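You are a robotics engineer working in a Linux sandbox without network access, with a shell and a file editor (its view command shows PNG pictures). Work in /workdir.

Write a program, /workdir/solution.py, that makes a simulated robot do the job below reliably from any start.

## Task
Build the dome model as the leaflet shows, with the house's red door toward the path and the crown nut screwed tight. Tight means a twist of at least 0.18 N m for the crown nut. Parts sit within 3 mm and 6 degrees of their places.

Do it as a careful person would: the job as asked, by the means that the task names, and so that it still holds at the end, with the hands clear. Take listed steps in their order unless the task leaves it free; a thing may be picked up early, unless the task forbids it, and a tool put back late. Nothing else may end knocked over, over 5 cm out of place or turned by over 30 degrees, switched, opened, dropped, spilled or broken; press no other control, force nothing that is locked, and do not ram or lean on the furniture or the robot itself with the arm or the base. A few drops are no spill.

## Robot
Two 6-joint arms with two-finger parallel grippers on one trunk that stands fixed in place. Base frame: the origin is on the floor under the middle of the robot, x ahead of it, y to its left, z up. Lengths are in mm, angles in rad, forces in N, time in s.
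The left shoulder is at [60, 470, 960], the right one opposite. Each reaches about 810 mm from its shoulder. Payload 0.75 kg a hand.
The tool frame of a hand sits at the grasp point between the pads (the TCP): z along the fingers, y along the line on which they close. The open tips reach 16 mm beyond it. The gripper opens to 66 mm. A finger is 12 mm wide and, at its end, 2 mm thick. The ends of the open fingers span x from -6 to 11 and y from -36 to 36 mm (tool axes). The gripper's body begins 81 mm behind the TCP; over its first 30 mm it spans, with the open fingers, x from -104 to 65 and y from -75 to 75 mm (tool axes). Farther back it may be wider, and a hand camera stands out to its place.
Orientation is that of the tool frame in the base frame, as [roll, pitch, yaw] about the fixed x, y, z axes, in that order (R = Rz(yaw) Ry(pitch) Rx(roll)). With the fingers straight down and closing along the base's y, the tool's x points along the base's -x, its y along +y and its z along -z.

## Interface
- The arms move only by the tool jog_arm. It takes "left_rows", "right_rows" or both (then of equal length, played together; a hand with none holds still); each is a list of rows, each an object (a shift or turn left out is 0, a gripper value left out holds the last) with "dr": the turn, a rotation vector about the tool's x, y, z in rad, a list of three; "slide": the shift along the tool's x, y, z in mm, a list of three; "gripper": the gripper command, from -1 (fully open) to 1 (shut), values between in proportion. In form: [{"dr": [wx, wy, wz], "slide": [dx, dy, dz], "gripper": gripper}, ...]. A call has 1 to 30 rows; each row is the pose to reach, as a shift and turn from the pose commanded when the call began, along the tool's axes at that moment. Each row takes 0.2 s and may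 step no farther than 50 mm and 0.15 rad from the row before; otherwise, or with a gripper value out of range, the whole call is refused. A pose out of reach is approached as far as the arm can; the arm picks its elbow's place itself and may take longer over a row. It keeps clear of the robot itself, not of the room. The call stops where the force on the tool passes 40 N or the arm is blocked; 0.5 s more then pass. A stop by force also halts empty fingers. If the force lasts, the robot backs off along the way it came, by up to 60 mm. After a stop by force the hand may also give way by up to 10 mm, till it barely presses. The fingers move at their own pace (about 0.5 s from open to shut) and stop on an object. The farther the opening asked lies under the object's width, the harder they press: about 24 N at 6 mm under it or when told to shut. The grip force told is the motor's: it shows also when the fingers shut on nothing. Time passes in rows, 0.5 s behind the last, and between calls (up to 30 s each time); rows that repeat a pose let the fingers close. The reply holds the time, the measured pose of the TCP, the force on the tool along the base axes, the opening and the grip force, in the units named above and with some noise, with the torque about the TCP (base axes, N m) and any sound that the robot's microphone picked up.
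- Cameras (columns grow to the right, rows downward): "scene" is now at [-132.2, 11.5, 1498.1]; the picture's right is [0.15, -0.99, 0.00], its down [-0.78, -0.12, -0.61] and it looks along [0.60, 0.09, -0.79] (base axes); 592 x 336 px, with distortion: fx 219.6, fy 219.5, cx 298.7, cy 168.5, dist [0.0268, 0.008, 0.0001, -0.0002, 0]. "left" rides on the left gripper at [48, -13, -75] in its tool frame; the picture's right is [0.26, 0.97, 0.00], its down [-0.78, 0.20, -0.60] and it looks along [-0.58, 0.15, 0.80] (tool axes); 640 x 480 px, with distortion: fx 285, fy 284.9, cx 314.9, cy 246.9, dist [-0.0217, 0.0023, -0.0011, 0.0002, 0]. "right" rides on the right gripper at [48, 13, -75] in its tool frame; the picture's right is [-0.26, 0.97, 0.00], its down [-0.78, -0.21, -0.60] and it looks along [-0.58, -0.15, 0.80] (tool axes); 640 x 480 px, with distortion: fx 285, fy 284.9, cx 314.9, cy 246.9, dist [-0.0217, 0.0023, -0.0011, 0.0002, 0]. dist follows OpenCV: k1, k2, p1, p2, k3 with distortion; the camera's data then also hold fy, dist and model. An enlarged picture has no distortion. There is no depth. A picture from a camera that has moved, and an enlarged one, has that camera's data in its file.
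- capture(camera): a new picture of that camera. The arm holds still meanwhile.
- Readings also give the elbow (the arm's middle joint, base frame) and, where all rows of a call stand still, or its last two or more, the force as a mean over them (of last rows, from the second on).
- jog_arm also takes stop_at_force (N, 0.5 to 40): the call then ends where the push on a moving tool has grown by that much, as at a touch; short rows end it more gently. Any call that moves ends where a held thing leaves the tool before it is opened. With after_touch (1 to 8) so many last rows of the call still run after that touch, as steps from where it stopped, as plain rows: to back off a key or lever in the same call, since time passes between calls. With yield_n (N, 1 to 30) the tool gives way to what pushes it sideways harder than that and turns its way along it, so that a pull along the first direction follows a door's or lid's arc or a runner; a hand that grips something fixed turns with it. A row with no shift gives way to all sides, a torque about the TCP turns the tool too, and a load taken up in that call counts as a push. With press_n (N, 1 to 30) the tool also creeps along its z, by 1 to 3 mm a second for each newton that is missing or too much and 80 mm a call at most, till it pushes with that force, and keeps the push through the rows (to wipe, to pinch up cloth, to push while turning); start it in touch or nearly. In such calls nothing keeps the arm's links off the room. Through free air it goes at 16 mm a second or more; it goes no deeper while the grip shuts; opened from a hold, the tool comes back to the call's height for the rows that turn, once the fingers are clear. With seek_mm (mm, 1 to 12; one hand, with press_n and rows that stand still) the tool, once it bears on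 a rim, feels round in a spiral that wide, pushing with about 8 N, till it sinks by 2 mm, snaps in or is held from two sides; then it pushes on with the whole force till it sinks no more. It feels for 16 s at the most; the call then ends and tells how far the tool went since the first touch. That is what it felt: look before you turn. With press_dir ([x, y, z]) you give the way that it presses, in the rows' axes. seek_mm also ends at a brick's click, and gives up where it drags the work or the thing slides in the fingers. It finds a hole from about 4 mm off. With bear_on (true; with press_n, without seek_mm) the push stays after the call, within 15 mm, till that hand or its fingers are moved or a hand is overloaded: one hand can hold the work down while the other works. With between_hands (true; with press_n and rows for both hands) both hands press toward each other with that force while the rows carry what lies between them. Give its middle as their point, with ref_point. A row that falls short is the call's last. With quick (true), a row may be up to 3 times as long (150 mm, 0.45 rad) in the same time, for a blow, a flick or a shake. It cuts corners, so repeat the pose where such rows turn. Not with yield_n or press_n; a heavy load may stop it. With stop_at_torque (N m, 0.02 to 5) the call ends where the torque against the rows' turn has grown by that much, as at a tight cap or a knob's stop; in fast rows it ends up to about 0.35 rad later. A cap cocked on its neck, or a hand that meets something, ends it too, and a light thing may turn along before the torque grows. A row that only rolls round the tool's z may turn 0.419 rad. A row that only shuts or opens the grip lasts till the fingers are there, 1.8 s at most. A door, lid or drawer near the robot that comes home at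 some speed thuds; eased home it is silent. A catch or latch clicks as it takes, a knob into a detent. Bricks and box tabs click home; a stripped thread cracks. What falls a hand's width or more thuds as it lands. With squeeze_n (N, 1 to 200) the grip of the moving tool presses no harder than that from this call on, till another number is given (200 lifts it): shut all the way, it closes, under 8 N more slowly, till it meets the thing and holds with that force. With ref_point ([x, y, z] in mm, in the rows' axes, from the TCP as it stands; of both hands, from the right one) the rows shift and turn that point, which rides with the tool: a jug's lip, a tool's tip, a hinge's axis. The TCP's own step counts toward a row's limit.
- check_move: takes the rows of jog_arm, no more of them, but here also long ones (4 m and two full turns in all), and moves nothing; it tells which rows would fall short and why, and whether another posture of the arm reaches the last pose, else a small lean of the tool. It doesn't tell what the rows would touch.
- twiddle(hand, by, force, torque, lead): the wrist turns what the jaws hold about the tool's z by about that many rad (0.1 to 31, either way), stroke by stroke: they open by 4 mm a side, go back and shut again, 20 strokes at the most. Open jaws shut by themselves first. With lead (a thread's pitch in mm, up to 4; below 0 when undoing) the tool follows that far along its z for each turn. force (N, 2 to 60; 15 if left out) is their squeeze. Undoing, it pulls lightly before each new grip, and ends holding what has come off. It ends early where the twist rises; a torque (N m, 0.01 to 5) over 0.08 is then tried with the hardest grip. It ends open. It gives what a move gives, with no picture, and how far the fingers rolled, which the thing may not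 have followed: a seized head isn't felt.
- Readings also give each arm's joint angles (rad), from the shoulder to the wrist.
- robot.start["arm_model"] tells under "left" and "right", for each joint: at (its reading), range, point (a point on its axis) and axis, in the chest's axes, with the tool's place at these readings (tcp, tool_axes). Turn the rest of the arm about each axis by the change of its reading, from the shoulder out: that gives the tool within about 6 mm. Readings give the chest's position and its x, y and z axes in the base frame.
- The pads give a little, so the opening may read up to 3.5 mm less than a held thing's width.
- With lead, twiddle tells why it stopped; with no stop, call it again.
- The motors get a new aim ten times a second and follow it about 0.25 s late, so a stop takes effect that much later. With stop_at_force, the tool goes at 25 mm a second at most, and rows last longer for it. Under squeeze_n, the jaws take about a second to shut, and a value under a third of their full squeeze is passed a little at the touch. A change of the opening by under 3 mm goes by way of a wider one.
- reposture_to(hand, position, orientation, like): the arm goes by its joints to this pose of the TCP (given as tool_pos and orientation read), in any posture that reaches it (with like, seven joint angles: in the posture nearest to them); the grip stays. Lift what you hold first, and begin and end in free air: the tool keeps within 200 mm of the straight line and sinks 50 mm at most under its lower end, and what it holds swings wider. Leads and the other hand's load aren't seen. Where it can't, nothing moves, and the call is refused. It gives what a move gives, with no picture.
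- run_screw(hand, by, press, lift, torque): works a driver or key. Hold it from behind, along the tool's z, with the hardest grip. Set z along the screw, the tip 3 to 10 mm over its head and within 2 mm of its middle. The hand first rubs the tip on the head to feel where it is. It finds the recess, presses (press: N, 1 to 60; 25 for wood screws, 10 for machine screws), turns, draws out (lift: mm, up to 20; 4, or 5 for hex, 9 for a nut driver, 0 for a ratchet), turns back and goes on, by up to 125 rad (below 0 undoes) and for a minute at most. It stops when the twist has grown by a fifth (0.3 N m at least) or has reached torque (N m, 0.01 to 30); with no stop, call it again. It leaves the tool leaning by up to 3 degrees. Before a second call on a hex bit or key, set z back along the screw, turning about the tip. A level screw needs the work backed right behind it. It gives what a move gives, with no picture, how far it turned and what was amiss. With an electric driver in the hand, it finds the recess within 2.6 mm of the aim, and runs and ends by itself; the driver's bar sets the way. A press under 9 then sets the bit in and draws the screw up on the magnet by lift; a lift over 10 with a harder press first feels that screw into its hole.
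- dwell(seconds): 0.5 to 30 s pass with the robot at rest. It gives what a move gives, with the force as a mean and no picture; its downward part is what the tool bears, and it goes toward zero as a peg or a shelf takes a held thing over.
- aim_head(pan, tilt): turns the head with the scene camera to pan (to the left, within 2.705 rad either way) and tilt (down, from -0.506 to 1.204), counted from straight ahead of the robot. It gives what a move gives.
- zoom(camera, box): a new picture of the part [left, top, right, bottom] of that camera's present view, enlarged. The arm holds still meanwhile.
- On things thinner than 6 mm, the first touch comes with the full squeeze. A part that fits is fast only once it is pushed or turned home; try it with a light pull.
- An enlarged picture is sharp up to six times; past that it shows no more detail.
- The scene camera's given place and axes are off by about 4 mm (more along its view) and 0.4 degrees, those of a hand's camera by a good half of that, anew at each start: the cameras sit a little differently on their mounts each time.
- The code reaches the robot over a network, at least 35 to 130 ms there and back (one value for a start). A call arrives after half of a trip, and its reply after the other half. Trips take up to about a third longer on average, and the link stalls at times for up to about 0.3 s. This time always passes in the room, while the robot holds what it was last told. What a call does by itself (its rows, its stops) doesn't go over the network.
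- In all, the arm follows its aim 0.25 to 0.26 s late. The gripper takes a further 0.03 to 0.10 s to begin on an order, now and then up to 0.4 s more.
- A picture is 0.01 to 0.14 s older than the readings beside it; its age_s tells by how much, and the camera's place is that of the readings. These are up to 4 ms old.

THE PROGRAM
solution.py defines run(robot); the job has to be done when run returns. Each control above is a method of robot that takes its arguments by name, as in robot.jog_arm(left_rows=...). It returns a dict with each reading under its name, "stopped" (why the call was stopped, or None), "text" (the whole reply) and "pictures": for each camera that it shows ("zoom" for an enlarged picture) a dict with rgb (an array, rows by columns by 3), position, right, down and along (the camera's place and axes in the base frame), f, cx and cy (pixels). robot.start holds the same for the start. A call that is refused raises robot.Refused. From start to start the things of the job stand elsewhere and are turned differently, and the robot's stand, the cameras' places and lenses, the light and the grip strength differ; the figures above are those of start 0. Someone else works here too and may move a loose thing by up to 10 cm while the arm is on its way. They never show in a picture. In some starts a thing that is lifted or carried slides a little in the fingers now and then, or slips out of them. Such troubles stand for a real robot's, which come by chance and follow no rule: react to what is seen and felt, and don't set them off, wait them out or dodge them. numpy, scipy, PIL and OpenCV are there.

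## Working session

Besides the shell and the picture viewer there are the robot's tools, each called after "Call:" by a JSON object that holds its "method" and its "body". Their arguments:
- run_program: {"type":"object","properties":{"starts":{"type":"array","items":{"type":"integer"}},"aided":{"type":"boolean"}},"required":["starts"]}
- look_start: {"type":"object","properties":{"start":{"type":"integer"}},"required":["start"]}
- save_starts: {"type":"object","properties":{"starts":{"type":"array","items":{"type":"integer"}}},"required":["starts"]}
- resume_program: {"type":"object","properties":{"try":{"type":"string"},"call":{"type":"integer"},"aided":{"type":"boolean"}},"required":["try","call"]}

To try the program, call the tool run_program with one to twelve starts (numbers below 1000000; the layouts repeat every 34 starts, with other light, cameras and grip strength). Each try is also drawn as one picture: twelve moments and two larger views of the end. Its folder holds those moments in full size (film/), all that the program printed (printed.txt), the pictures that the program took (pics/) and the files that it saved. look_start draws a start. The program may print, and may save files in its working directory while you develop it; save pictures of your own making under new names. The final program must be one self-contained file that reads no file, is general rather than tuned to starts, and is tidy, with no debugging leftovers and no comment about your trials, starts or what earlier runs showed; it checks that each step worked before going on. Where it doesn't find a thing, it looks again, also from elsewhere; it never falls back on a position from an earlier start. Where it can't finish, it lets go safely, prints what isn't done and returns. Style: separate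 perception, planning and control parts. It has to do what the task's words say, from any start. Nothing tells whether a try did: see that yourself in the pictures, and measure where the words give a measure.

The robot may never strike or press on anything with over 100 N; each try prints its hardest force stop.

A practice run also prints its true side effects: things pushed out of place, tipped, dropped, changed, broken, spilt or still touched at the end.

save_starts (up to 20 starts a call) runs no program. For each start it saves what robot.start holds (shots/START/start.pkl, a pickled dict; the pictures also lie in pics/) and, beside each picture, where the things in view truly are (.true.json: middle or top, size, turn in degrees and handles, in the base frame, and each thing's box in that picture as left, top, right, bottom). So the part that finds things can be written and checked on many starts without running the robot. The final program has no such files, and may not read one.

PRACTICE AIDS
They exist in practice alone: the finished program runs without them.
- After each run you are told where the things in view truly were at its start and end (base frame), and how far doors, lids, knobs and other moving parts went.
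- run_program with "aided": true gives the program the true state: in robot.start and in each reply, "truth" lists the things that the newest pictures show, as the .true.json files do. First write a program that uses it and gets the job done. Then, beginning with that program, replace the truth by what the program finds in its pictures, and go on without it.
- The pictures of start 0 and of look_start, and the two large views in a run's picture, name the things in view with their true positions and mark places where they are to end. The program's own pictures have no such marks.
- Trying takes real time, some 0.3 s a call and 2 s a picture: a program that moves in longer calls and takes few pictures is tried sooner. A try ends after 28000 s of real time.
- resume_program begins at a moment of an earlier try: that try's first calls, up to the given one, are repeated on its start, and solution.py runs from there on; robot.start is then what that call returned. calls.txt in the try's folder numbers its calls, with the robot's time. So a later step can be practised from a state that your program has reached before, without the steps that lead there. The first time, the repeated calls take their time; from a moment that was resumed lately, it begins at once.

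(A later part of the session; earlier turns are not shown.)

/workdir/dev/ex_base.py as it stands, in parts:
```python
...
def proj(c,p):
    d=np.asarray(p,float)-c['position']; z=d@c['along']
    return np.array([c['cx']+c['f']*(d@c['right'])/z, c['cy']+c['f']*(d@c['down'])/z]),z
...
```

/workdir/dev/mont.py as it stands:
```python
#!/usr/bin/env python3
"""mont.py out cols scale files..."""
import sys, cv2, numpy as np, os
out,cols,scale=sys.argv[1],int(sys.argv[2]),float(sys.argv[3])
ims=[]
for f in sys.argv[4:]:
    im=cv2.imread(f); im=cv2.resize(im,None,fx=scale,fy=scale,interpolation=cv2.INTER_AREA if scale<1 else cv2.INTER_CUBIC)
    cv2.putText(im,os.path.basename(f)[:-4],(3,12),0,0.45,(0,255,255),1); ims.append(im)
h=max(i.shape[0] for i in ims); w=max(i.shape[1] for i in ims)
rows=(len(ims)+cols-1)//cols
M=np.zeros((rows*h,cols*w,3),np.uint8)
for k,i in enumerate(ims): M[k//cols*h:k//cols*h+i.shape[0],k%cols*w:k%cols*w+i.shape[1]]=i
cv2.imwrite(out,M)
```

Call:
{"method": "run_program", "body": {"starts": [8]}}

```text
start 8: the program ran to its end; ended at 102 s after 93 calls; force stops 0; side effects: none; picture: runs/006_start8/film.png
truly, at the start (base frame, mm): plywood rib middle [495.0, 500.0, 818.0], turned 180.0 degrees; plywood rib middle [495.0, 463.0, 818.0], turned 180.0 degrees; plywood rib middle [495.0, 426.0, 818.0], turned 180.0 degrees; plywood rib middle [495.0, 389.0, 818.0], turned 180.0 degrees; plywood rib middle [495.0, 352.0, 818.0], turned 180.0 degrees; plywood rib middle [495.0, 315.0, 818.0], turned 180.0 degrees; model tree middle [403.0, 308.0, 770.0], turned -65.0 degrees; model tree middle [311.0, 322.0, 779.0], turned -115.0 degrees; dome mast middle [353.0, 566.0, 816.0], turned 150.0 degrees; model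 house middle [359.0, -291.0, 756.0], turned 33.0 degrees; house roof middle [333.0, -127.0, 753.0], turned 17.0 degrees; pink hoop middle [555.0, -284.0, 746.0], turned 77.0 degrees; crown nut middle [525.0, -104.0, 748.0], turned 13.0 degrees; round turf base middle [420.0, 100.0, 761.0], turned -90.0 degrees; leaflet middle [744.0, 128.0, 873.0], turned -83.0 degrees
truly, at the end (base frame, mm): plywood rib middle [495.0, 500.0, 818.0], turned 180.0 degrees; plywood rib middle [495.0, 463.0, 818.0], turned 180.0 degrees; plywood rib middle [495.0, 426.0, 818.0], turned 180.0 degrees; plywood rib middle [495.0, 389.0, 818.0], turned 180.0 degrees; plywood rib middle [495.0, 352.0, 818.0], turned 180.0 degrees; plywood rib middle [495.0, 315.0, 818.0], turned 180.0 degrees; model tree middle [403.0, 308.0, 770.0], turned -65.0 degrees; model tree middle [311.0, 322.0, 779.0], turned -115.0 degrees; dome mast middle [353.0, 566.0, 816.0], turned 150.0 degrees; model house middle [359.0, -291.0, 756.0], turned 33.0 degrees; house roof middle [333.0, -127.0, 753.0], turned 17.0 degrees; pink hoop middle [555.0, -284.0, 746.0], turned 77.0 degrees; crown nut middle [525.0, -104.0, 748.0], turned 13.0 degrees; round turf base middle [420.0, 100.0, 761.0], turned -90.0 degrees; leaflet middle [744.0, 128.0, 873.0], turned -83.0 degrees
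024 -0.02  -0.004  0.028  0.003] [-0.983  0.177 -9.035]
right [1.021 0.976 0.323 0.019 1.466 2.598] [-0.005  0.031 -0.065  0.005  0.045 -0.069] [ 0.766 -2.363 -0.498]
right [0.866 0.941 0.46  0.238 1.374 2.909] [ 0.057  0.085 -0.198 -0.083  0.129 -0.188] [-18.593  11.899   4.348]
right [0.871 0.636 1.289 0.511 0.74  1.63 ] [ 0.017  0.025 -0.036 -0.075  0.079 -0.194] [ -9.927  -2.475 -12.014]
right [ 1.398  0.607  1.242 -0.564  1.061  1.498] [ 0.038 -0.11   0.338 -0.207 -0.201 -0.001] [-13.669 -37.381 -30.102]
right [0.693 1.037 0.469 0.655 1.409 2.074] [ 0.162  0.082 -0.226 -0.315  0.176 -0.213] [-48.314  21.261 -11.224]
right [ 0.596  1.052  0.553  0.683  1.58  -0.774] [ 0.24  -0.054 -0.008 -0.32  -0.098  1.594] [-56.237  66.157   3.402]
STOP stopped in row 18 (left hand): the arm was blocked (hand on the other arm); the commanded pose is now the measured one
left [-0.93   0.672  0.868  0.274  1.728  1.224] [ 0.207 -0.068  0.054 -0.009 -0.014 -0.234] [62.457 83.669 18.664]
left [-0.753  0.745  0.698  0.039  1.667  2.625] [ 0.219 -0.176  0.269  0.017 -0.157 -0.225] [ 54.779 109.967  13.918]
left [-0.916  0.85   0.638  0.277  1.81   1.6  ] [ 0.227 -0.098  0.092 -0.019 -0.03  -0.228] [68.974 95.523 25.48 ]
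left [-0.87   0.536  1.122  0.22   1.445  1.894] [ 0.195 -0.073  0.081  0.028 -0.028 -0.257] [56.091 89.239 13.28 ]
left [-0.797  0.307  1.468  0.114  1.103  2.457] [ 0.158 -0.091  0.106  0.104 -0.056 -0.319] [45.344 85.582 12.869]
left [-1.046  0.415  1.374  0.456  1.247  2.09 ] [ 0.18  -0.017 -0.021  0.048  0.064 -0.256] [66.956 74.949 18.615]
left [-1.299  0.332  1.63   0.795  1.137  2.279] [ 0.185  0.096 -0.202  0.025  0.189 -0.181] [88.71  44.227 23.441]
left [-1.145  0.554  1.248  0.583  1.372  2.031] [ 0.14   0.046 -0.141  0.014  0.145 -0.129] [59.547 46.783 21.023]
left [-1.285  0.465  1.539  0.814  1.276  1.483] [ 0.199  0.118 -0.213 -0.011  0.194 -0.15 ] [83.73  50.254  8.337]
left [-1.273  0.404  1.528  0.725  1.158  2.62 ] [ 0.189  0.114 -0.191  0.036  0.179 -0.185] [92.227 49.612  9.296]
left [-0.744  0.064  2.01  -0.024  0.506  2.892] [ 0.079 -0.069  0.081  0.46  -0.042 -0.705] [37.266 66.681 12.247]
left [-0.923 -0.066  2.29   0.864  0.258  2.248] [ 0.014  0.022 -0.009  0.408  0.267 -0.695] [42.471 47.82   9.646]
left [-1.102  0.191  1.907  0.749  0.779  1.919] [ 0.133  0.029 -0.062  0.097  0.16  -0.313] [62.464 59.697 15.876]
left [-1.105  0.537  1.216  0.45   1.303  2.95 ] [ 0.197  0.015 -0.09   0.049  0.092 -0.22 ] [87.57  73.417 23.983]
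```

```bash
cd /workdir; head -16 runs/006_start8/printed.txt; python3 - <<'E'
import pickle
L=pickle.load(open('/workdir/runs/006_start8/log.pkl','rb'))
seen=set()
for i,l in enumerate(L):
    ks=set(l[2])-seen; seen|=set(l[2])
    if i>0 and ks: print(i,l[0],{k:l[2][k] for k in ks})
    if l[0]=='jog_arm':
        t=[x for x in l[2]['text'].split('\n') if not x.split(':')[0] in l[2]]
        if t: print(i,t)
E
```

```text
right [ 1.037  0.675  1.212 -0.051  0.876  0.026] [ 0.007 -0.003 -0.004  0.     0.028 -0.   ] [-5.087 -1.523  1.025]
right [ 0.886  0.792  0.941  0.27   1.17  -0.168] [ 0.002  0.    -0.011 -0.003  0.022  0.007] [-2.259 -0.452  2.296]
right [ 0.773  1.07   0.479  0.4    1.453 -1.202] [ 0.004  0.016 -0.037 -0.002  0.032  0.012] [-1.947  0.338  1.62 ]
right [ 1.112  1.022  0.465 -0.287  1.368 -2.261] [ 0.     0.062 -0.088  0.009  0.061 -0.017] [ -1.487  -0.967 -11.742]
right [0.839 1.025 0.368 0.329 1.416 2.621] [ 0.004  0.075 -0.124 -0.004  0.075  0.018] [-2.673  0.012 -9.234]
right [ 1.092  0.31   1.892 -0.159  0.27   0.761] [-0.006  0.009 -0.012  0.032  0.03  -0.035] [ 1.599 -2.525 -4.585]
right [ 1.091  1.045  0.435 -0.167  1.328  2.939] [-0.     0.027 -0.06   0.005  0.046 -0.014] [-0.574 -0.697  0.939]
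right [0.934 0.445 1.462 0.24  0.836 0.056] [ 0.001  0.024 -0.02  -0.004  0.028  0.003] [-0.983  0.177 -9.035]
right [1.021 0.976 0.323 0.019 1.466 2.598] [-0.005  0.031 -0.065  0.005  0.045 -0.069] [ 0.766 -2.363 -0.498]
right [0.866 0.941 0.46  0.238 1.374 2.909] [ 0.057  0.085 -0.198 -0.083  0.129 -0.188] [-18.593  11.899   4.348]
right [0.871 0.636 1.289 0.511 0.74  1.63 ] [ 0.017  0.025 -0.036 -0.075  0.079 -0.194] [ -9.927  -2.475 -12.014]
right [ 1.398  0.607  1.242 -0.564  1.061  1.498] [ 0.038 -0.11   0.338 -0.207 -0.201 -0.001] [-13.669 -37.381 -30.102]
right [0.693 1.037 0.469 0.655 1.409 2.074] [ 0.162  0.082 -0.226 -0.315  0.176 -0.213] [-48.314  21.261 -11.224]
right [ 0.596  1.052  0.553  0.683  1.58  -0.774] [ 0.24  -0.054 -0.008 -0.32  -0.098  1.594] [-56.237  66.157   3.402]
STOP stopped in row 18 (left hand): the arm was blocked (hand on the other arm); the commanded pose is now the measured one
left [-0.93   0.672  0.868  0.274  1.728  1.224] [ 0.207 -0.068  0.054 -0.009 -0.014 -0.234] [62.457 83.669 18.664]
1 zoom {'5.87 times; it has an f, cx and cy of its own': ''}
3 capture {'taken': ''}
4 zoom {'2.01 times; it has an f, cx and cy of its own': ''}
7 zoom {'2.08 times; it has an f, cx and cy of its own': ''}
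10 zoom {'1.97 times; it has an f, cx and cy of its own': ''}
13 zoom {'1.90 times; it has an f, cx and cy of its own': ''}
18 zoom {'2.22 times; it has an f, cx and cy of its own': ''}
21 zoom {'2.53 times; it has an f, cx and cy of its own': ''}
24 zoom {'1.96 times; it has an f, cx and cy of its own': ''}
28 zoom {'2.50 times; it has an f, cx and cy of its own': ''}
29 jog_arm {'right hand out of reach, approached as far as the arm can': 'row 19 (row 19: the arm is stretched; short by 2.0 mm and 0.07 rad)'}
31 zoom {'2.56 times; it has an f, cx and cy of its own': ''}
34 zoom {'2.48 times; it has an f, cx and cy of its own': ''}
37 zoom {'1.95 times; it has an f, cx and cy of its own': ''}
40 zoom {'2.78 times; it has an f, cx and cy of its own': ''}
43 zoom {'2.02 times; it has an f, cx and cy of its own': ''}
47 zoom {'1.99 times; it has an f, cx and cy of its own': ''}
49 jog_arm {'stops so far': 1, 'stopped in row 18 (left hand)': 'the arm was blocked (hand on the other arm); the commanded pose is now the measured one', "left joints allow a turn about the tool's z of": [1.92, -4.014], 'left hand out of reach, approached as far as the arm can': 'row 17 (row 17: the arm would meet the other arm; short by 8.0 mm and 0.052 rad)'}
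51 zoom {'2.89 times; it has an f, cx and cy of its own': ''}
54 zoom {'3.25 times; it has an f, cx and cy of its own': ''}
57 zoom {'2.86 times; it has an f, cx and cy of its own': ''}
60 zoom {'2.98 times; it has an f, cx and cy of its own': ''}
63 zoom {'3.10 times; it has an f, cx and cy of its own': ''}
66 zoom {'2.87 times; it has an f, cx and cy of its own': ''}
69 zoom {'2.70 times; it has an f, cx and cy of its own': ''}
72 zoom {'2.65 times; it has an f, cx and cy of its own': ''}
75 zoom {'2.40 times; it has an f, cx and cy of its own': ''}
78 zoom {'2.38 times; it has an f, cx and cy of its own': ''}
81 zoom {'2.82 times; it has an f, cx and cy of its own': ''}
84 zoom {'2.62 times; it has an f, cx and cy of its own': ''}
90 zoom {'2.54 times; it has an f, cx and cy of its own': ''}
```

```bash
cd /workdir; P=runs/006_start8/pics; dev/mont.py /tmp/m.png 4 0.6 $(ls $P/*zoom.png | head -16)
```

```text
(no output)
```

View /tmp/m.png

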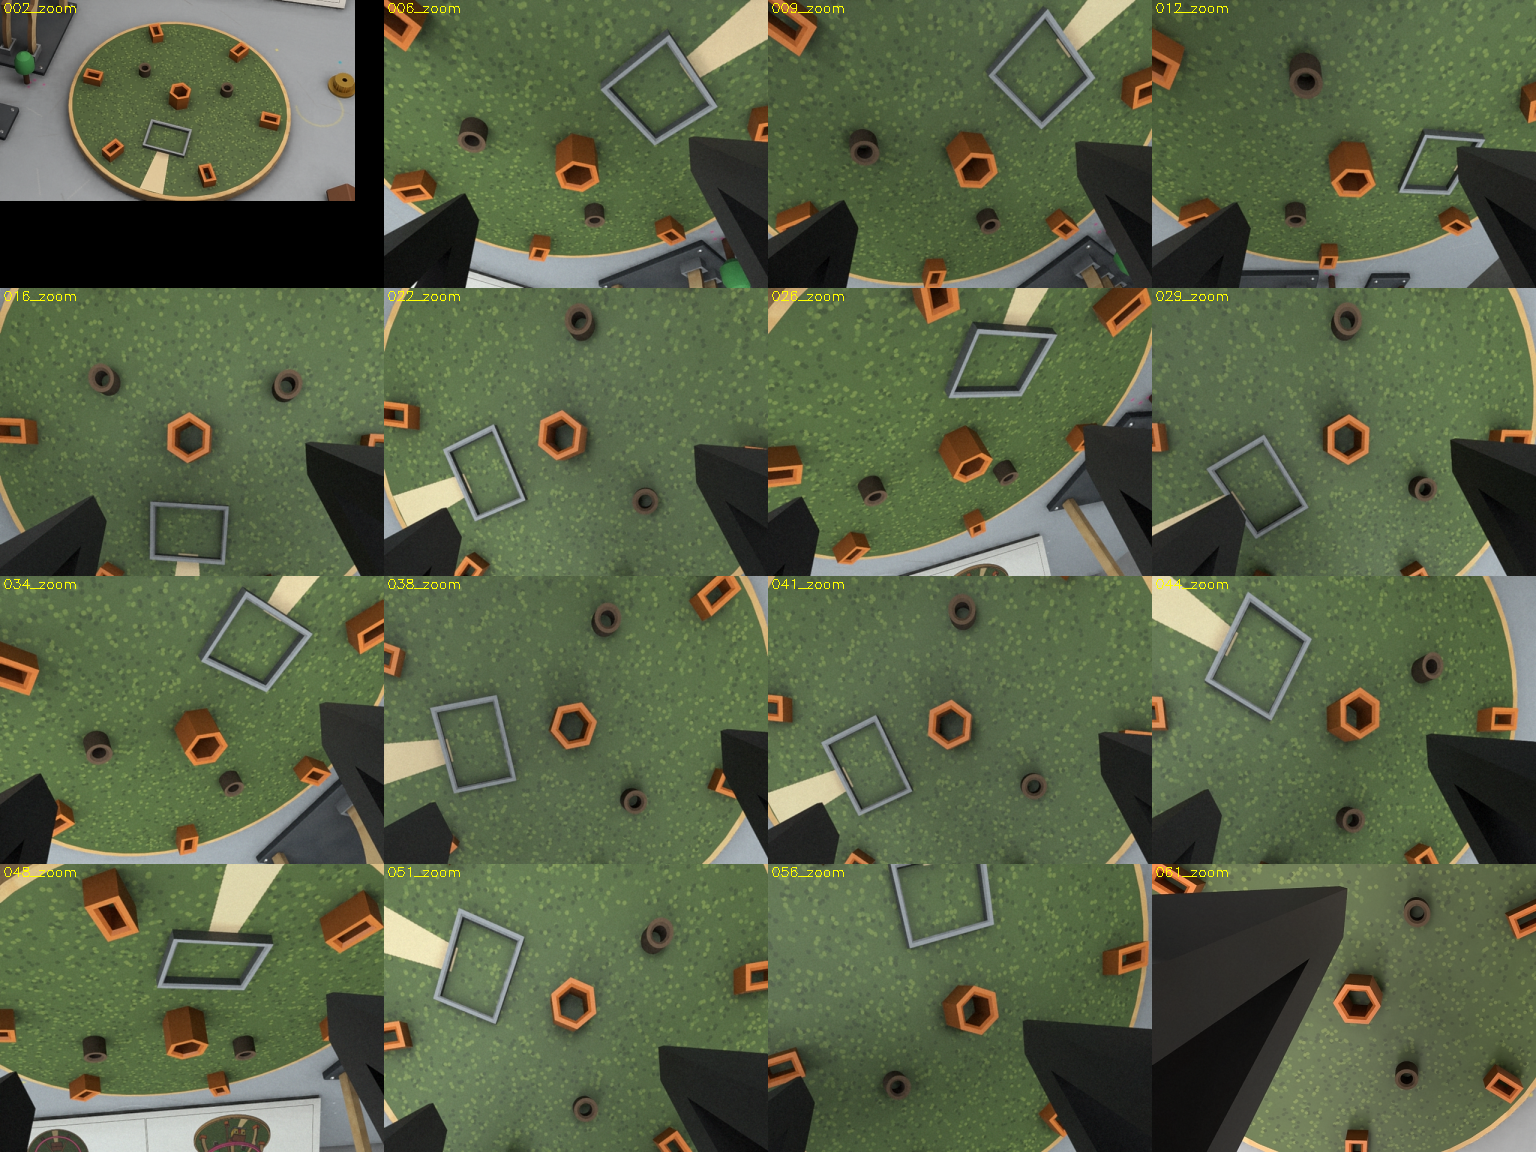

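```bash
mkdir -p /workdir/src && cd /workdir && cat > src/a_math.py <<'E'
"""Builds the dome model: house, roof, trees, mast, ribs, hoop and crown nut.

The file has four parts: geometry (frames, shapes, the arm), perception (fitting
the shapes to pictures), planning (grasps and paths) and control (moves and the job).
Lengths are in mm, angles in rad, poses are 4 x 4 matrices in the robot's base frame.
"""
import itertools
import re

import cv2
import numpy as np
from scipy.spatial.transform import Rotation

cv2.setNumThreads(1)

# =============================================================================
# Geometry: frames
# =============================================================================

DEG = np.pi / 180
UP = np.array([0.0, 0.0, 1.0])


def norm(v):
    return float(np.linalg.norm(v))


def unit(v):
    v = np.asarray(v, float)
    return v / (np.linalg.norm(v, axis=-1, keepdims=True) + 1e-12)


def wrap(angle, period=2 * np.pi):
    return (angle + period / 2) % period - period / 2


def skew(v):
    return np.array([[0.0, -v[2], v[1]], [v[2], 0.0, -v[0]], [-v[1], v[0], 0.0]])


def rot(w):
    """Rotation matrix of a rotation vector."""
    angle = norm(w)
    if angle < 1e-12:
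        return np.eye(3)
    k = skew(np.asarray(w, float) / angle)
    return np.eye(3) + np.sin(angle) * k + (1 - np.cos(angle)) * (k @ k)


def rotvec(R):
    """Rotation vector of a rotation matrix."""
    w = 0.5 * np.array([R[2, 1] - R[1, 2], R[0, 2] - R[2, 0], R[1, 0] - R[0, 1]])
    sine, cosine = norm(w), 0.5 * (R[0, 0] + R[1, 1] + R[2, 2] - 1)
    if cosine < -0.99:
        return Rotation.from_matrix(R[:3, :3]).as_rotvec()
    return w if sine < 1e-9 else w * np.arctan2(sine, cosine) / sine


def rot_y(a):
    c, s = np.cos(a), np.sin(a)
    return np.array([[c, 0.0, s], [0.0, 1.0, 0.0], [-s, 0.0, c]])


def rot_z(a):
    c, s = np.cos(a), np.sin(a)
    return np.array([[c, -s, 0.0], [s, c, 0.0], [0.0, 0.0, 1.0]])


def pose(p=(0, 0, 0), R=None):
    T = np.eye(4)
    T[:3, 3] = p
    if R is not None:
        T[:3, :3] = R
    return T


def inv(T):
    return pose(-T[:3, :3].T @ T[:3, 3], T[:3, :3].T)


def apply(T, points):
    return np.asarray(points, float) @ T[:3, :3].T + T[:3, 3]


def from_twist(d):
    """Pose of a shift d[:3] and a turn d[3:]."""
    return pose(d[:3], rot(d[3:]))


def to_twist(T):
    return np.concatenate([T[:3, 3], rotvec(T)])


def shifted(T, shift):
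    """The pose T, moved along the base axes."""
    return pose(T[:3, 3] + shift, T[:3, :3])


def yaw_of(T):
    return np.arctan2(T[1, 0] - T[0, 1], T[0, 0] + T[1, 1])


def lean_of(T):
    """Angle between the z axis of T and the vertical."""
    return np.arccos(np.clip(T[2, 2], -1, 1))


def heading(angle):
    return np.array([np.cos(angle), np.sin(angle), 0.0])


def turn_between(a, b):
    """The shortest rotation that takes direction a to direction b."""
    axis = np.cross(a, b)
    return rot(unit(axis) * np.arctan2(norm(axis), np.dot(a, b)))

E
cat > src/b_mesh.py <<'E'

# =============================================================================
# Geometry: shapes
# =============================================================================

# Rough colour of each material where it faces up, with the table as grey (150, 150, 150).
COLOURS = {
    "table": (150, 150, 150), "turf": (88, 112, 66), "wood": (215, 165, 105),
    "orange": (225, 122, 58), "bark": (98, 74, 58), "steel": (142, 142, 142),
    "sand": (225, 205, 155), "leaf": (72, 145, 68), "yellow": (225, 180, 60),
    "red": (190, 45, 40), "glass": (70, 95, 120), "tile": (135, 82, 58),
    "pink": (230, 95, 135), "brass": (210, 155, 50), "plate": (62, 62, 64),
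    "hole": (25, 22, 20), "robot": (38, 38, 38),
}
MATERIALS = list(COLOURS)
PALETTE = np.array([COLOURS[m] for m in MATERIALS], float)


class Mesh:
    """Convex flat faces, counter-clockwise from outside, each of one material."""

    def __init__(self):
        self.points, self.faces, self.materials = [], [], []

    def loft(self, rings, material, bottom=False, top=False):
        """Joins rings of points by quads; material is a name, or one name for each band."""
        start, n = len(self.points), len(rings[0])
        names = [material] * (len(rings) - 1) if isinstance(material, str) else material
        for ring in rings:
            self.points.extend(np.asarray(ring, float))
        for i, name in enumerate(names):
            a, b = start + i * n, start + (i + 1) * n
            for j in range(n):
                k = (j + 1) % n
                self.add_face([a + j, a + k, b + k, b + j], name)
        if bottom:
            self.add_face(range(start + n - 1, start - 1, -1), names[0])
        if top:
            last = start + (len(rings) - 1) * n
            self.add_face(range(last, last + n), top if isinstance(top, str) else names[-1])
        return self

    def patch(self, corners, material):
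        start = len(self.points)
        self.points.extend(np.asarray(corners, float))
        self.add_face(range(start, start + len(corners)), material)
        return self

    def add_face(self, corners, material):
        self.faces.append(np.array(list(corners)))
        self.materials.append(MATERIALS.index(material))

    def done(self):
        """Works out the normals and the edges."""
        self.points, self.materials = np.array(self.points), np.array(self.materials)
        self.normals = unit([np.cross(self.points[f], self.points[np.roll(f, -1)]).sum(0) for f in self.faces])
        self.centres = np.array([self.points[f].mean(0) for f in self.faces])
        owners = {}
        for i, face in enumerate(self.faces):
            for a, b in zip(face, np.roll(face, -1)):
                owners.setdefault((min(a, b), max(a, b)), []).append(i)
        self.edges = np.array(list(owners))
        self.edge_faces = np.array([(f[0], f[-1]) for f in owners.values()])
        f, g = self.edge_faces.T
        self.sharp = ((f == g) | (self.materials[f] != self.materials[g])
                      | ((self.normals[f] * self.normals[g]).sum(1) < np.cos(32 * DEG)))
        return self


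def circle(radius, z, n=24, at=(0, 0), phase=0.0):
    a = phase + np.arange(n) * 2 * np.pi / n
    return np.c_[at[0] + radius * np.cos(a), at[1] + radius * np.sin(a), np.full(n, z)]


def hexagon(across_flats, z, at=(0, 0)):
    """A hexagon with corners on the x axis."""
    return circle(across_flats / np.sqrt(3), z, 6, at)


def rectangle(length, width, z, at=(0, 0)):
    x, y = length / 2, width / 2
    return np.array([[x, -y, z], [x, y, z], [-x, y, z], [-x, -y, z]]) + [at[0], at[1], 0]

E
cat > src/e_view.py <<'E'

# =============================================================================
# Perception: pictures, drawing shapes into them and finding their edges
# =============================================================================

NEAR = 12.0


class Picture:
    """A picture without distortion, with the camera's pose as the robot tells it."""

    def __init__(self, data):
        rgb = np.ascontiguousarray(data["rgb"], np.uint8)
        self.f, self.centre = float(data["f"]), np.array([data["cx"], data["cy"]], float)
        self.size = np.array(rgb.shape[1::-1])
        if "dist" in data:
            given = np.array([[self.f, 0, data["cx"]], [0, data.get("fy", self.f), data["cy"]], [0, 0, 1.0]])
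            ideal = given.copy()
            ideal[1, 1] = self.f
            maps = cv2.initUndistortRectifyMap(given, np.array(data["dist"], float), None, ideal,
                                               tuple(self.size), cv2.CV_32FC1)
            rgb = cv2.remap(rgb, *maps, cv2.INTER_CUBIC, borderMode=cv2.BORDER_REPLICATE)
        self.rgb = rgb
        self.smooth = cv2.GaussianBlur(rgb.astype(np.float32), (0, 0), 0.7)
        u, _, vt = np.linalg.svd(np.array([data["right"], data["down"], data["along"]], float).T)
        self.told = pose(data["position"], u @ vt)
        self.gain = np.ones(3)

    def project(self, points):
        """Pixels of points that are given in the camera's frame."""
        return self.f * points[..., :2] / np.maximum(points[..., 2:], 1e-3) + self.centre

    def rays(self, pixels):
        xy = (np.asarray(pixels, float) - self.centre) / self.f
        return np.concatenate([xy, np.ones(xy.shape[:-1] + (1,))], -1)

    def colours(self, pixels):
        """White-balanced colours at a two-dimensional array of pixels."""
        pixels = pixels.astype(np.float32)
        return cv2.remap(self.smooth, pixels[..., 0], pixels[..., 1], cv2.INTER_LINEAR,
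                         borderMode=cv2.BORDER_REPLICATE) * self.gain

    def inside(self, pixels, margin=0):
        return np.all((pixels >= margin) & (pixels <= self.size - 1 - margin), axis=-1)


def clip_near(corners):
    """The part of a polygon that lies before the camera."""
    kept = []
    for a, b in zip(corners, np.roll(corners, -1, 0)):
        if a[2] >= NEAR:
            kept.append(a)
        if (a[2] >= NEAR) != (b[2] >= NEAR):
            kept.append(a + (b - a) * (NEAR - a[2]) / (b[2] - a[2]))
    return np.array(kept)


class Drawing:
    """What a picture should show: nearness (1 / depth), item, material and colour of each pixel."""

    def __init__(self, picture, camera, items):
        self.picture = picture
        w, h = picture.size
        self.nearness = np.zeros((h, w), np.float32)
        self.face = np.zeros((h, w), np.int32)
        self.u = ((np.arange(w) - picture.centre[0]) / picture.f).astype(np.float32)
        self.v = ((np.arange(h) - picture.centre[1]) / picture.f).astype(np.float32)[:, None]
        item, material, rise = [[-1]], [[0]], [[1.0]]
        first = 1
        for i, (mesh, T) in enumerate(items):
            self.draw(mesh, inv(camera) @ T, first)
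            first += len(mesh.faces)
            item.append(np.full(len(mesh.faces), i))
            material.append(mesh.materials)
            rise.append(mesh.normals @ T[2, :3])
        self.item, self.material, self.rise = map(np.concatenate, (item, material, rise))
        self.colour = PALETTE[self.material] * (0.58 + np.where(self.rise > 0, 0.42, 0.15) * self.rise)[:, None]

    def draw(self, mesh, T, first):
        picture = self.picture
        points = apply(T, mesh.points)
        if points[:, 2].max() < NEAR:
            return
        pixels = picture.project(points)
        normals = mesh.normals @ T[:3, :3].T
        offsets = (normals * apply(T, mesh.centres)).sum(1)
        behind = points[:, 2] < NEAR
        clipped = behind.any()
        w, h = picture.size
        for i in np.flatnonzero(offsets < -1e-3):
            face = mesh.faces[i]
            corners = pixels[face]
            if clipped and behind[face].any():
                if behind[face].all():
                    continue
                corners = picture.project(clip_near(points[face]))
            (x0, y0), (x1, y1) = corners.min(0), corners.max(0)
            x0, y0, x1, y1 = max(int(x0), 0), max(int(y0), 0), min(int(x1) + 2, w), min(int(y1) + 2, h)
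            if x0 >= x1 or y0 >= y1:
                continue
            mask = np.zeros((y1 - y0, x1 - x0), np.uint8)
            cv2.fillConvexPoly(mask, np.round((corners - (x0, y0)) * 8).astype(np.int32), 1, cv2.LINE_8, 3)
            a, b, c = (normals[i] / offsets[i]).astype(np.float32)
            nearness = np.minimum(a * self.u[x0:x1] + (b * self.v[y0:y1] + c),
                                  np.float32(1 / max(points[face, 2].min(), NEAR)))
            window = self.nearness[y0:y1, x0:x1]
            shown = mask.view(bool) & (nearness > window)
            window[shown] = nearness[shown]
            self.face[y0:y1, x0:x1][shown] = first + i

    def index(self, pixels):
        pixels = np.clip(np.round(pixels).astype(int), 0, self.picture.size - 1)
        return pixels[..., 1], pixels[..., 0]


class Edges:
    """Points on the edges of one mesh that a picture should show, with the colours on both sides."""

    def __init__(self, drawing, mesh, T, spacing=5.0, most=500):
        picture = self.picture = drawing.picture
        points = apply(T, mesh.points)
        front = ((mesh.normals @ T[:3, :3].T) * apply(T, mesh.centres)).sum(1) < 0
        f, g = front[mesh.edge_faces.T]
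        ends = mesh.edges[((f != g) | (mesh.sharp & f)) & (points[mesh.edges, 2].min(1) > NEAR)]
        a, b = picture.project(points[ends[:, 0]]), picture.project(points[ends[:, 1]])
        length = np.minimum(np.linalg.norm(b - a, axis=1), 1500) + 1e-6
        along = np.concatenate([[0], np.cumsum(length)])
        at = np.arange(spacing / 2, along[-1], spacing)
        which = np.searchsorted(along, at) - 1
        share = ((at - along[which]) / length[which])[:, None]
        where = points[ends[which, 0]] * (1 - share) + points[ends[which, 1]] * share
        normal = unit(b - a)[which][:, ::-1] * (1, -1)
        pixel = picture.project(where)
        left, right = (drawing.index(pixel + side * normal) for side in (-2.0, 2.0))
        nearest = np.maximum(drawing.nearness[left], drawing.nearness[right])
        farthest = np.minimum(drawing.nearness[left], drawing.nearness[right])
        depth = where[:, 2]
        slack = 1.0 + 3.0 * depth / picture.f
        faces = np.c_[drawing.face[left], drawing.face[right]]
        keep = (picture.inside(pixel, 3) & (faces[:, 0] != faces[:, 1])
                & (nearest * (depth - 3 * slack) < 1) & (farthest * (depth - slack) < 1))
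        for side in (-7.0, -3.0, 3.0, 7.0):
            beside = drawing.index(pixel + side * normal)
            keep &= ~((drawing.material[drawing.face[beside]] == MATERIALS.index("robot"))
                      & (drawing.nearness[beside] * (depth - 3) > 1))
        colours = drawing.colour[faces]
        keep &= np.linalg.norm(colours[:, 1] - colours[:, 0], axis=1) > 14
        keep = np.flatnonzero(keep)
        if len(keep) > most:
            keep = keep[np.linspace(0, len(keep) - 1, most).astype(int)]
        self.ends, self.share = ends[which[keep]], share[keep]
        self.points = apply(inv(T), where[keep])
        self.pixel, self.normal, self.expected = pixel[keep], normal[keep], colours[keep]
        self.materials = drawing.material[faces[keep]]

    def __len__(self):
        return len(self.pixel)

    def strength(self, before, after):
        """How well a step between two colours matches the expected one, from 0 to 1."""
        step = stretch(after) - stretch(before)
        wanted = stretch(self.expected[:, 1]) - stretch(self.expected[:, 0])
        size = np.linalg.norm(wanted, axis=1)[:, None]
        along = np.einsum("nkc,nc->nk", step, unit(wanted))
        cosine = np.clip(along / (np.linalg.norm(step, axis=2) + 1e-6), 0, 1)
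        return np.tanh(np.maximum(along, 0) / (0.5 * size + 0.1)) * cosine ** 2

    def search(self, reach):
        """Looks across each edge; gives the places of its three best matches and their strengths."""
        offsets = np.arange(-reach - 2, reach + 3)
        colours = self.picture.colours(self.pixel[:, None] + offsets[:, None] * self.normal[:, None])
        wanted = self.expected[:, 1] - self.expected[:, 0]
        slope = np.einsum("nkc,nc->nk", colours[:, 2:] - colours[:, :-2], emphasis(wanted))
        strength = self.strength(colours[:, :-4], colours[:, 4:])
        low, mid, high = slope[:, :-2], slope[:, 1:-1], slope[:, 2:]
        strength = strength * ((mid >= low) & (mid > high) & (mid > 0))
        place = offsets[2:-2] + 0.5 * (high - low) / np.maximum(2 * mid - low - high, 1e-6)
        best = np.argsort(-strength, axis=1)[:, :3]
        return np.clip(np.take_along_axis(place, best, 1), -99, 99), np.take_along_axis(strength, best, 1)

    def jacobian(self, T):
        """Offsets along the normals with the mesh at T, and their change with a twist of the mesh."""
        points = apply(T, self.points)
        offset = ((self.picture.project(points) - self.pixel) * self.normal).sum(1)
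        z = points[:, 2:]
        pull = np.c_[self.normal, -(self.normal * points[:, :2] / z).sum(1)] * self.picture.f / z
        pull = pull @ T[:3, :3]
        return offset, np.c_[pull, np.cross(self.points, pull)]


def stretch(colours):
    """Colours on a scale where hue counts for more than brightness."""
    logs = np.log(colours + 25.0)
    return logs - 0.55 * logs.mean(-1, keepdims=True)


def emphasis(steps):
    return unit(steps - 0.6 * steps.mean(-1, keepdims=True))


def settle(offset, places, strengths, sigma):
    """Soft choice among the matches of each edge point: (gap to its match, weight)."""
    gaps = places - offset[:, None]
    weights = strengths ** 2 * np.exp(-0.5 * (gaps / sigma) ** 2)
    total = weights.sum(1)
    return (weights * gaps).sum(1) / (total + 1e-9), total / (total + 0.15)

E
cat > dev/lib.py <<'E'
import sys, json, glob, pickle, os
for f in ('a_math','b_mesh','e_view'): exec(open(f'/workdir/src/{f}.py').read())
np.set_printoptions(precision=3, suppress=True, linewidth=170)
def load_pic(path):
    d=json.load(open(path[:-4]+'.json')); d['rgb']=cv2.imread(path)[:,:,::-1]; p=Picture(d); p.path=path; p.cam=p.told.copy(); return p
def overlay(pic,cam,items,scale=2,crop=None,dots=True):
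    dr=Drawing(pic,cam,items); im=cv2.resize(pic.rgb[:,:,::-1].copy(),None,fx=scale,fy=scale,interpolation=cv2.INTER_CUBIC)
    for m,T in items:
        e=Edges(dr,m,inv(cam)@T,spacing=3,most=5000)
        for p in e.pixel: cv2.circle(im,tuple(np.round(((p+0.5)*scale-0.5)*16).astype(int)),10,(255,255,0),-1,cv2.LINE_AA,4)
    if crop is not None: im=im[crop[1]*scale:crop[3]*scale,crop[0]*scale:crop[2]*scale]
    return im
def coarse(pic,cam,items,reach=60,step=3):
    dr=Drawing(pic,cam,items); g=np.arange(-reach,reach+1,step); S=np.stack(np.meshgrid(g,g),-1).reshape(-1,2); tot=0; px=[]
    for m,T in items:
        e=Edges(dr,m,inv(cam)@T,most=250)
        if len(e)==0: continue
        P=e.pixel[:,None]+S[None]; n=e.normal[:,None]*(step*0.6+1)
        tot=tot+e.strength(pic.colours(P-n),pic.colours(P+n)).sum(0); px.append(e.pixel)
    s=S[np.argmax(tot)]; c=np.concatenate(px).mean(0)
    return cam@pose(R=turn_between(unit(pic.rays(c+s)),unit(pic.rays(c))))
def bundle(pics,make,par,free,rounds=3,reach=10,camsig=(5,0.03),verbose=True,fixcam=False,sig=None,extra=None,share=None):
    """make(par)->list of (mesh,T); fits free params and camera poses. share: pic index -> index whose pose it shares"""
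    par=dict(par); par0=dict(par); nf=len(free); share=share or {}
    for rd in range(rounds):
        def items_of(p):
            it=make(p); return it
        items=items_of(par); W0=[apply(T,m.points) for m,T in items]
        dW=[]
        for k in free:
            p=dict(par); p[k]+=1e-3; dW.append([(apply(T,m.points)-w)/1e-3 for (m,T),w in zip(items_of(p),W0)])
        obs=[]
        for v,pic in enumerate(pics):
            pic.cam=pics[share.get(v,v)].cam
            dr=Drawing(pic,pic.cam,items+(extra(pic) if extra else []))
            for o,(m,T) in enumerate(items):
                rel=inv(pic.cam)@T; e=Edges(dr,m,rel,spacing=4,most=1500)
                if len(e)==0: continue
                off,J=e.jacobian(rel); pw=J[:,:3]@T[:3,:3].T
                Jp=np.stack([((d[o][e.ends[:,0]]*(1-e.share)+d[o][e.ends[:,1]]*e.share)*pw).sum(1) for d in dW],1) if nf else np.zeros((len(e),0))
                pc=apply(rel,e.points); pl=pw@pic.cam[:3,:3]
                obs.append((share.get(v,v),Jp,-np.c_[pl,np.cross(pc,pl)],*e.search(reach)))
        N=nf+6*len(pics); x=np.zeros(N)
        pri=np.r_[[1/(sig or {}).get(k,5.0)**2 for k in free],np.tile(np.repeat(1/np.array(camsig)**2,3),len(pics))]
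        if fixcam: pri[nf:]=1e12
        x0=np.r_[[par0[k]-par[k] for k in free],np.zeros(6*len(pics))]
        for s in np.r_[np.geomspace(reach*0.6,0.8,8),0.8,0.8]:
            H=np.diag(pri); b=pri*(x0-x); rs=[];ws=[]
            for v,Jp,Jc,pl,st in obs:
                idx=np.r_[np.arange(nf),nf+6*v+np.arange(6)]; J=np.c_[Jp,Jc]
                r,w=settle(J@x[idx],pl,st,s); rs.append(r); ws.append(w); w=w/max(s,1)**2
                H[np.ix_(idx,idx)]+=J.T@(J*w[:,None]); b[idx]+=J.T@(w*r)
            x+=np.linalg.solve(H,b)
        for i,k in enumerate(free): par[k]+=x[i]
        for v,pic in enumerate(pics):
            if v not in share: pic.cam=pic.cam@from_twist(x[nf+6*v:nf+6*v+6])
        for v in share: pics[v].cam=pics[share[v]].cam
        r=np.concatenate(rs);w=np.concatenate(ws)
        if verbose: print('round',rd,'n',len(r),'w',w.mean().round(3),'rms',np.sqrt((w*r*r).sum()/w.sum()).round(3))
        reach=max(4,reach*2//3)
    C=np.linalg.inv(H)
    if verbose: print(', '.join(f'{k}={par[k]:.2f}({np.sqrt(C[i,i]):.2f})' for i,k in enumerate(free)))
    return par
def tile(ims,cols):
    h=max(i.shape[0] for i in ims); w=max(i.shape[1] for i in ims); rows=(len(ims)+cols-1)//cols
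    M=np.zeros((rows*h,cols*w,3),np.uint8)
    for k,i in enumerate(ims): M[k//cols*h:k//cols*h+i.shape[0],k%cols*w:k%cols*w+i.shape[1]]=i
    return M
E
cat > dev/fit_base.py <<'E'
from lib import *
def base(p):
    m=Mesh(); z=p['turf']
    m.loft([circle(145,0,72),circle(145,p['rimz'],72),circle(p['rim'],p['rimz'],72)],'wood')
    m.loft([circle(p['rim'],p['rimz']+.01,72),circle(p['rim'],z,72)],'turf',top=True) if 0 else m.patch(circle(p['rim'],z,72),'turf')
    m.loft([hexagon(p['ho'],z),hexagon(p['ho'],p['hz']),hexagon(p['hi'],p['hz']),hexagon(p['hi'],z)],'orange')
    for k in range(6):
        T=pose(R=rot_z((30+60*k)*DEG)); at=(p['sr'],0)
        m.loft([apply(T,r) for r in (rectangle(p['sl'],p['sw'],z,at),rectangle(p['sl'],p['sw'],p['sz'],at),rectangle(p['il'],p['iw'],p['sz'],at),rectangle(p['il'],p['iw'],z,at))],'orange')
    for s in(1,-1):
        at=(p['tx'],s*p['ty'])
        m.loft([circle(p['to'],z,24,at),circle(p['to'],p['tz'],24,at),circle(p['ti'],p['tz'],24,at),circle(p['ti'],z,24,at)],'bark')
    at=(p['fx'],0)
    m.loft([rectangle(p['fl'],p['fw'],z,at),rectangle(p['fl'],p['fw'],p['fz'],at),rectangle(p['gl'],p['gw'],p['fz'],at),rectangle(p['gl'],p['gw'],z,at)],'steel')
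    x1=p['fx']-p['fl']/2
    m.patch([[x1,p['p1'],z+.3],[p['px'],p['p2'],z+.3],[p['px'],-p['p2'],z+.3],[x1,-p['p1'],z+.3]],'sand')
    return m.done()
par=dict(turf=12,rimz=12,rim=141,ho=26,hi=19,hz=42,sr=118,sl=24,sw=14,sz=28,il=17,iw=7,tx=35,ty=60,to=7.5,ti=4.5,tz=26,fx=-62,fl=41,fw=53,gl=35,gw=47,fz=18,p1=7,p2=13,px=-140)
if __name__=='__main__':
    B=pose((420,100,740)); make=lambda p:[(base(p),B)]
    pics=[load_pic(f'/workdir/runs/006_start8/pics/{n}.png') for n in ('002_zoom','015_right','025_right','016_zoom')]
    for p in pics: p.cam=coarse(p,p.cam,make(par))
    cv2.imwrite('/tmp/m.png',tile([overlay(p,p.cam,make(par),1) for p in pics],2))
E
cd dev; time python3 fit_base.py
```

```text
real	0m2.590s
user	0m1.067s
sys	0m0.315s
```

View /tmp/m.png

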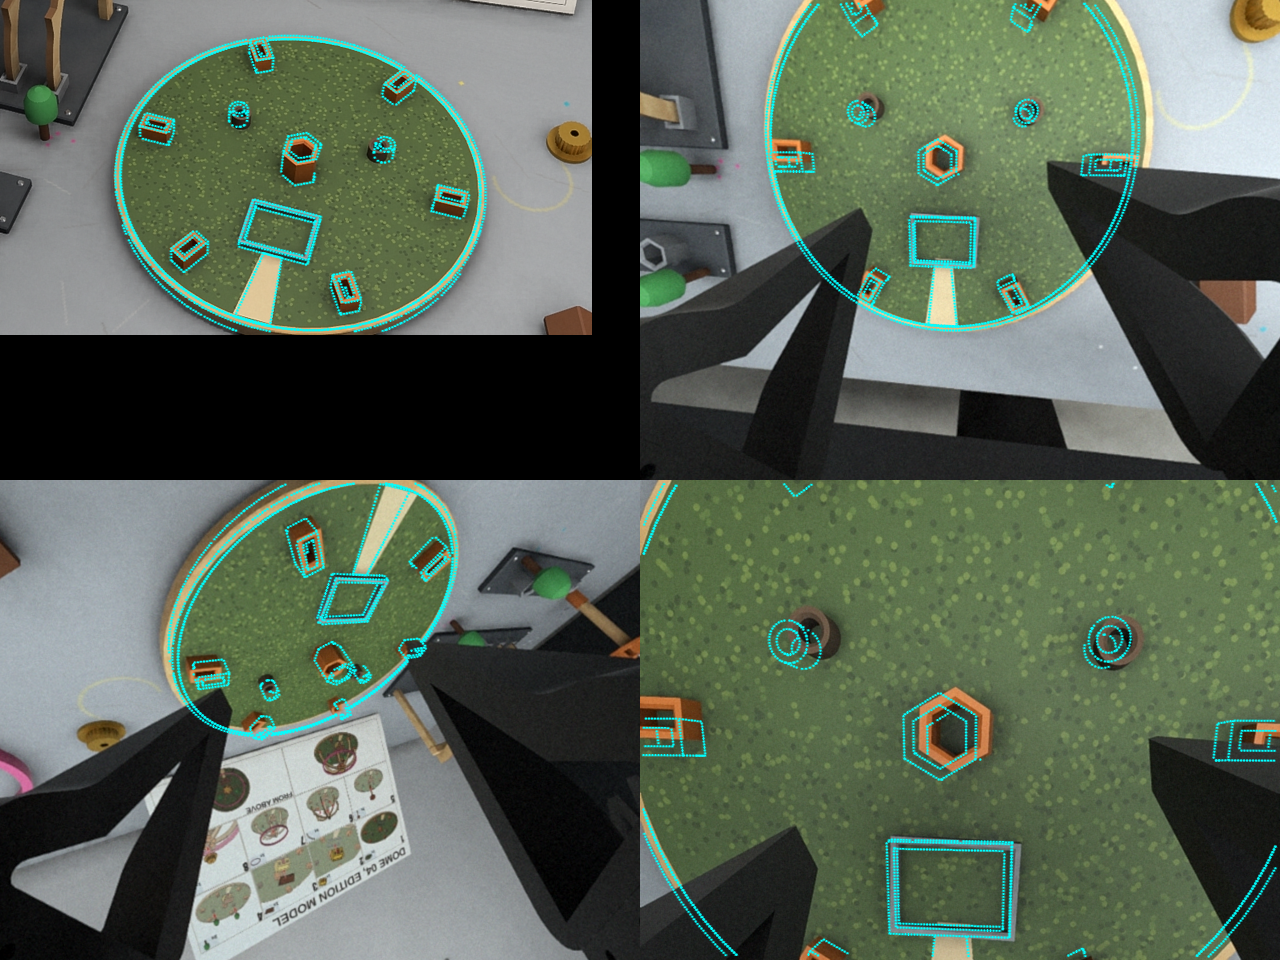

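```bash
cd /workdir/dev; cat > fit_base2.py <<'E'
from fit_base import *
B=pose((420,100,740)); make=lambda p:[(base(p),B)]
fs=sorted(glob.glob('/workdir/runs/006_start8/pics/*.png'))[3:]
pics=[load_pic(f) for f in fs]
caps=[p for p in pics if 'zoom' not in p.path]
for p in caps:
    p.cam=coarse(p,p.cam,make(par),45)
    bundle([p],make,par,[],rounds=3,reach=20,camsig=(15,0.05),verbose=False)
par=bundle(caps,make,par,[k for k in par],rounds=3,reach=6,sig=dict(px=0.1,hz=1))
for i,p in enumerate(pics):
    if 'zoom' in p.path and i>0: p.cam=pics[i-1].cam.copy()
pics[0].cam=coarse(pics[0],pics[0].cam,make(par),20)
par=bundle(pics,make,par,[k for k in par],rounds=3,reach=6,sig=dict(px=0.1))
pickle.dump((par,[(p.path,p.cam,p.told) for p in pics]),open('base_fit.pkl','wb'))
for p in pics: print(p.path[-13:],to_twist(inv(p.told)@p.cam)*np.r_[1,1,1,[1/DEG]*3])
cv2.imwrite('/tmp/m.png',tile([overlay(p,p.cam,make(par),1) for p in (pics[2],pics[22],pics[21],pics[34])],2))
E
time python3 fit_base2.py
```

```text
round 0 n 32090 w 0.566 rms 0.38
round 1 n 31790 w 0.581 rms 0.372
round 2 n 31945 w 0.581 rms 0.372
turf=18.08(0.15), rimz=17.72(0.15), rim=140.08(0.02), ho=24.94(0.07), hi=16.44(0.09), hz=41.39(0.18), sr=118.31(0.03), sl=23.33(0.05), sw=15.28(0.04), sz=31.37(0.16), il=14.86(0.09), iw=6.98(0.06), tx=33.14(0.05), ty=56.15(0.05), to=8.04(0.04), ti=4.26(0.06), tz=29.92(0.18), fx=-62.24(0.03), fl=41.27(0.06), fw=53.49(0.08), gl=35.66(0.07), gw=47.44(0.08), fz=23.53(0.16), p1=7.75(0.07), p2=14.30(0.07), px=-139.25(0.06)
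round 0 n 70217 w 0.568 rms 0.439
round 1 n 70101 w 0.569 rms 0.435
round 2 n 70174 w 0.568 rms 0.434
turf=18.18(0.15), rimz=17.99(0.15), rim=140.31(0.01), ho=24.85(0.02), hi=16.40(0.03), hz=41.78(0.15), sr=118.42(0.02), sl=23.31(0.02), sw=15.20(0.02), sz=31.81(0.15), il=15.15(0.04), iw=6.86(0.02), tx=33.14(0.01), ty=56.20(0.01), to=8.03(0.01), ti=4.23(0.02), tz=30.58(0.15), fx=-62.22(0.01), fl=41.30(0.02), fw=53.37(0.02), gl=35.16(0.02), gw=47.20(0.02), fz=23.56(0.15), p1=7.68(0.02), p2=14.20(0.04), px=-139.09(0.05)
/002_zoom.png [-1.071  2.356 -5.485  0.216  0.109 -0.019]
005_right.png [ 0.309 -3.702  1.29  -0.789  0.734 -2.759]
/006_zoom.png [ 0.416 -3.368  1.478 -0.588  0.682 -2.72 ]
008_right.png [-0.678 -3.342  2.389 -0.572  0.293 -2.564]
/009_zoom.png [-0.673 -3.153  2.521 -0.457  0.243 -2.563]
011_right.png [-1.621 -2.291  1.779  0.549  0.322 -2.141]
/012_zoom.png [-1.412 -1.839  2.075  0.777  0.224 -2.126]
015_right.png [-4.277  0.674  2.264  1.248  1.655 -1.75 ]
/016_zoom.png [-4.328  0.74   2.431  1.294  1.645 -1.744]
021_right.png [-2.383 -3.491  1.895 -0.174  2.103 -0.891]
/022_zoom.png [-2.571 -3.77   1.878 -0.209  2.074 -0.83 ]
025_right.png [-1.609 -5.54  -1.326 -0.822  1.776 -2.555]
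/026_zoom.png [-1.687 -4.923 -1.063 -0.604  1.687 -2.537]
028_right.png [-4.842 -2.312  1.264  0.279  2.392 -1.171]
/029_zoom.png [-4.88  -2.599  1.304  0.256  2.363 -1.194]
033_right.png [-0.522 -4.696  0.733 -0.982  0.733 -2.74 ]
/034_zoom.png [-0.511 -3.999  1.085 -0.729  0.631 -2.677]
037_right.png [-4.116 -4.322  1.007 -0.35   2.229 -1.012]
/038_zoom.png [-4.35  -4.385  1.275 -0.308  2.211 -0.99 ]
040_right.png [-3.513 -3.364  1.7   -0.025  2.171 -0.952]
/041_zoom.png [-4.025 -3.998  1.628 -0.103  2.195 -0.913]
043_right.png [-3.715 -3.562  2.558 -1.215  1.852 -1.782]
/044_zoom.png [-3.777 -3.51   2.568 -1.178  1.816 -1.766]
047_right.png [-0.567 -6.605 -1.929 -1.039  2.065 -2.309]
/048_zoom.png [-0.502 -6.162 -1.914 -0.844  2.003 -2.358]
050_right.png [-0.466 -4.427  2.361 -1.064  1.641 -1.005]
/051_zoom.png [-0.819 -4.543  2.508 -1.038  1.649 -0.99 ]
055_right.png [-0.261 -4.116  3.3   -1.457  0.734 -1.797]
/056_zoom.png [-0.308 -3.881  3.281 -1.379  0.685 -1.793]
/060_left.png [-5.897  0.029  0.647 -2.18  -0.58   0.329]
/061_zoom.png [-6.319  0.781  0.315 -2.015 -0.569  0.398]
/063_left.png [-7.258  2.071 -0.256 -0.79   1.685  1.626]
/064_zoom.png [-6.469  2.951 -0.385 -0.588  1.51   1.552]
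/067_left.png [-6.421 -0.588  1.389 -2.264  0.04   0.905]
/068_zoom.png [-6.441  0.362  1.138 -2.06  -0.002  0.906]
/070_left.png [-6.588  1.936  0.389 -1.87   0.803  0.786]
/071_zoom.png [-6.744  2.199  0.271 -1.771  0.793  0.829]
/073_left.png [-6.914  3.421 -0.816 -0.884  1.692  0.782]
/074_zoom.png [-6.723  3.733 -0.857 -0.784  1.609  0.781]
/077_left.png [-6.268  2.893  1.542 -1.657  1.056  0.863]
/078_zoom.png [-6.499  3.881  1.339 -1.447  1.049  0.847]
/080_left.png [-5.015  5.608  2.216 -1.252  1.256  1.003]
/081_zoom.png [-4.756  5.077  2.146 -1.287  1.17   1.036]
/083_left.png [-6.297  3.36   2.638 -1.631  0.969  1.111]
/084_zoom.png [-6.769  3.44   2.566 -1.575  1.003  1.133]
/087_left.png [-7.58   3.26   2.667 -2.128  0.024  0.422]
/088_zoom.png [-7.421  3.345  2.533 -2.058 -0.045  0.431]
/090_left.png [-3.985  5.264  2.109 -0.69   1.516  1.244]
/091_zoom.png [-4.094  5.042  2.033 -0.688  1.5    1.262]
/094_left.png [-6.004  4.423 -2.532 -0.057  1.713  0.192]
/095_zoom.png [-6.334  4.556 -2.455  0.012  1.713  0.175]
/097_left.png [-5.666  7.164 -0.164 -0.943  1.161 -0.055]
/098_zoom.png [-6.094  6.556  0.003 -0.991  1.189 -0.077]
/100_left.png [-7.063  4.955  1.488 -1.532  1.036  0.252]
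/101_zoom.png [-6.811  5.064  1.354 -1.49   0.955  0.218]
/104_left.png [-3.951  4.586  0.927 -0.06   1.541  1.319]
/105_zoom.png [-4.496  4.571  1.011 -0.011  1.594  1.338]
real	0m14.549s
user	0m14.411s
sys	0m0.572s
```

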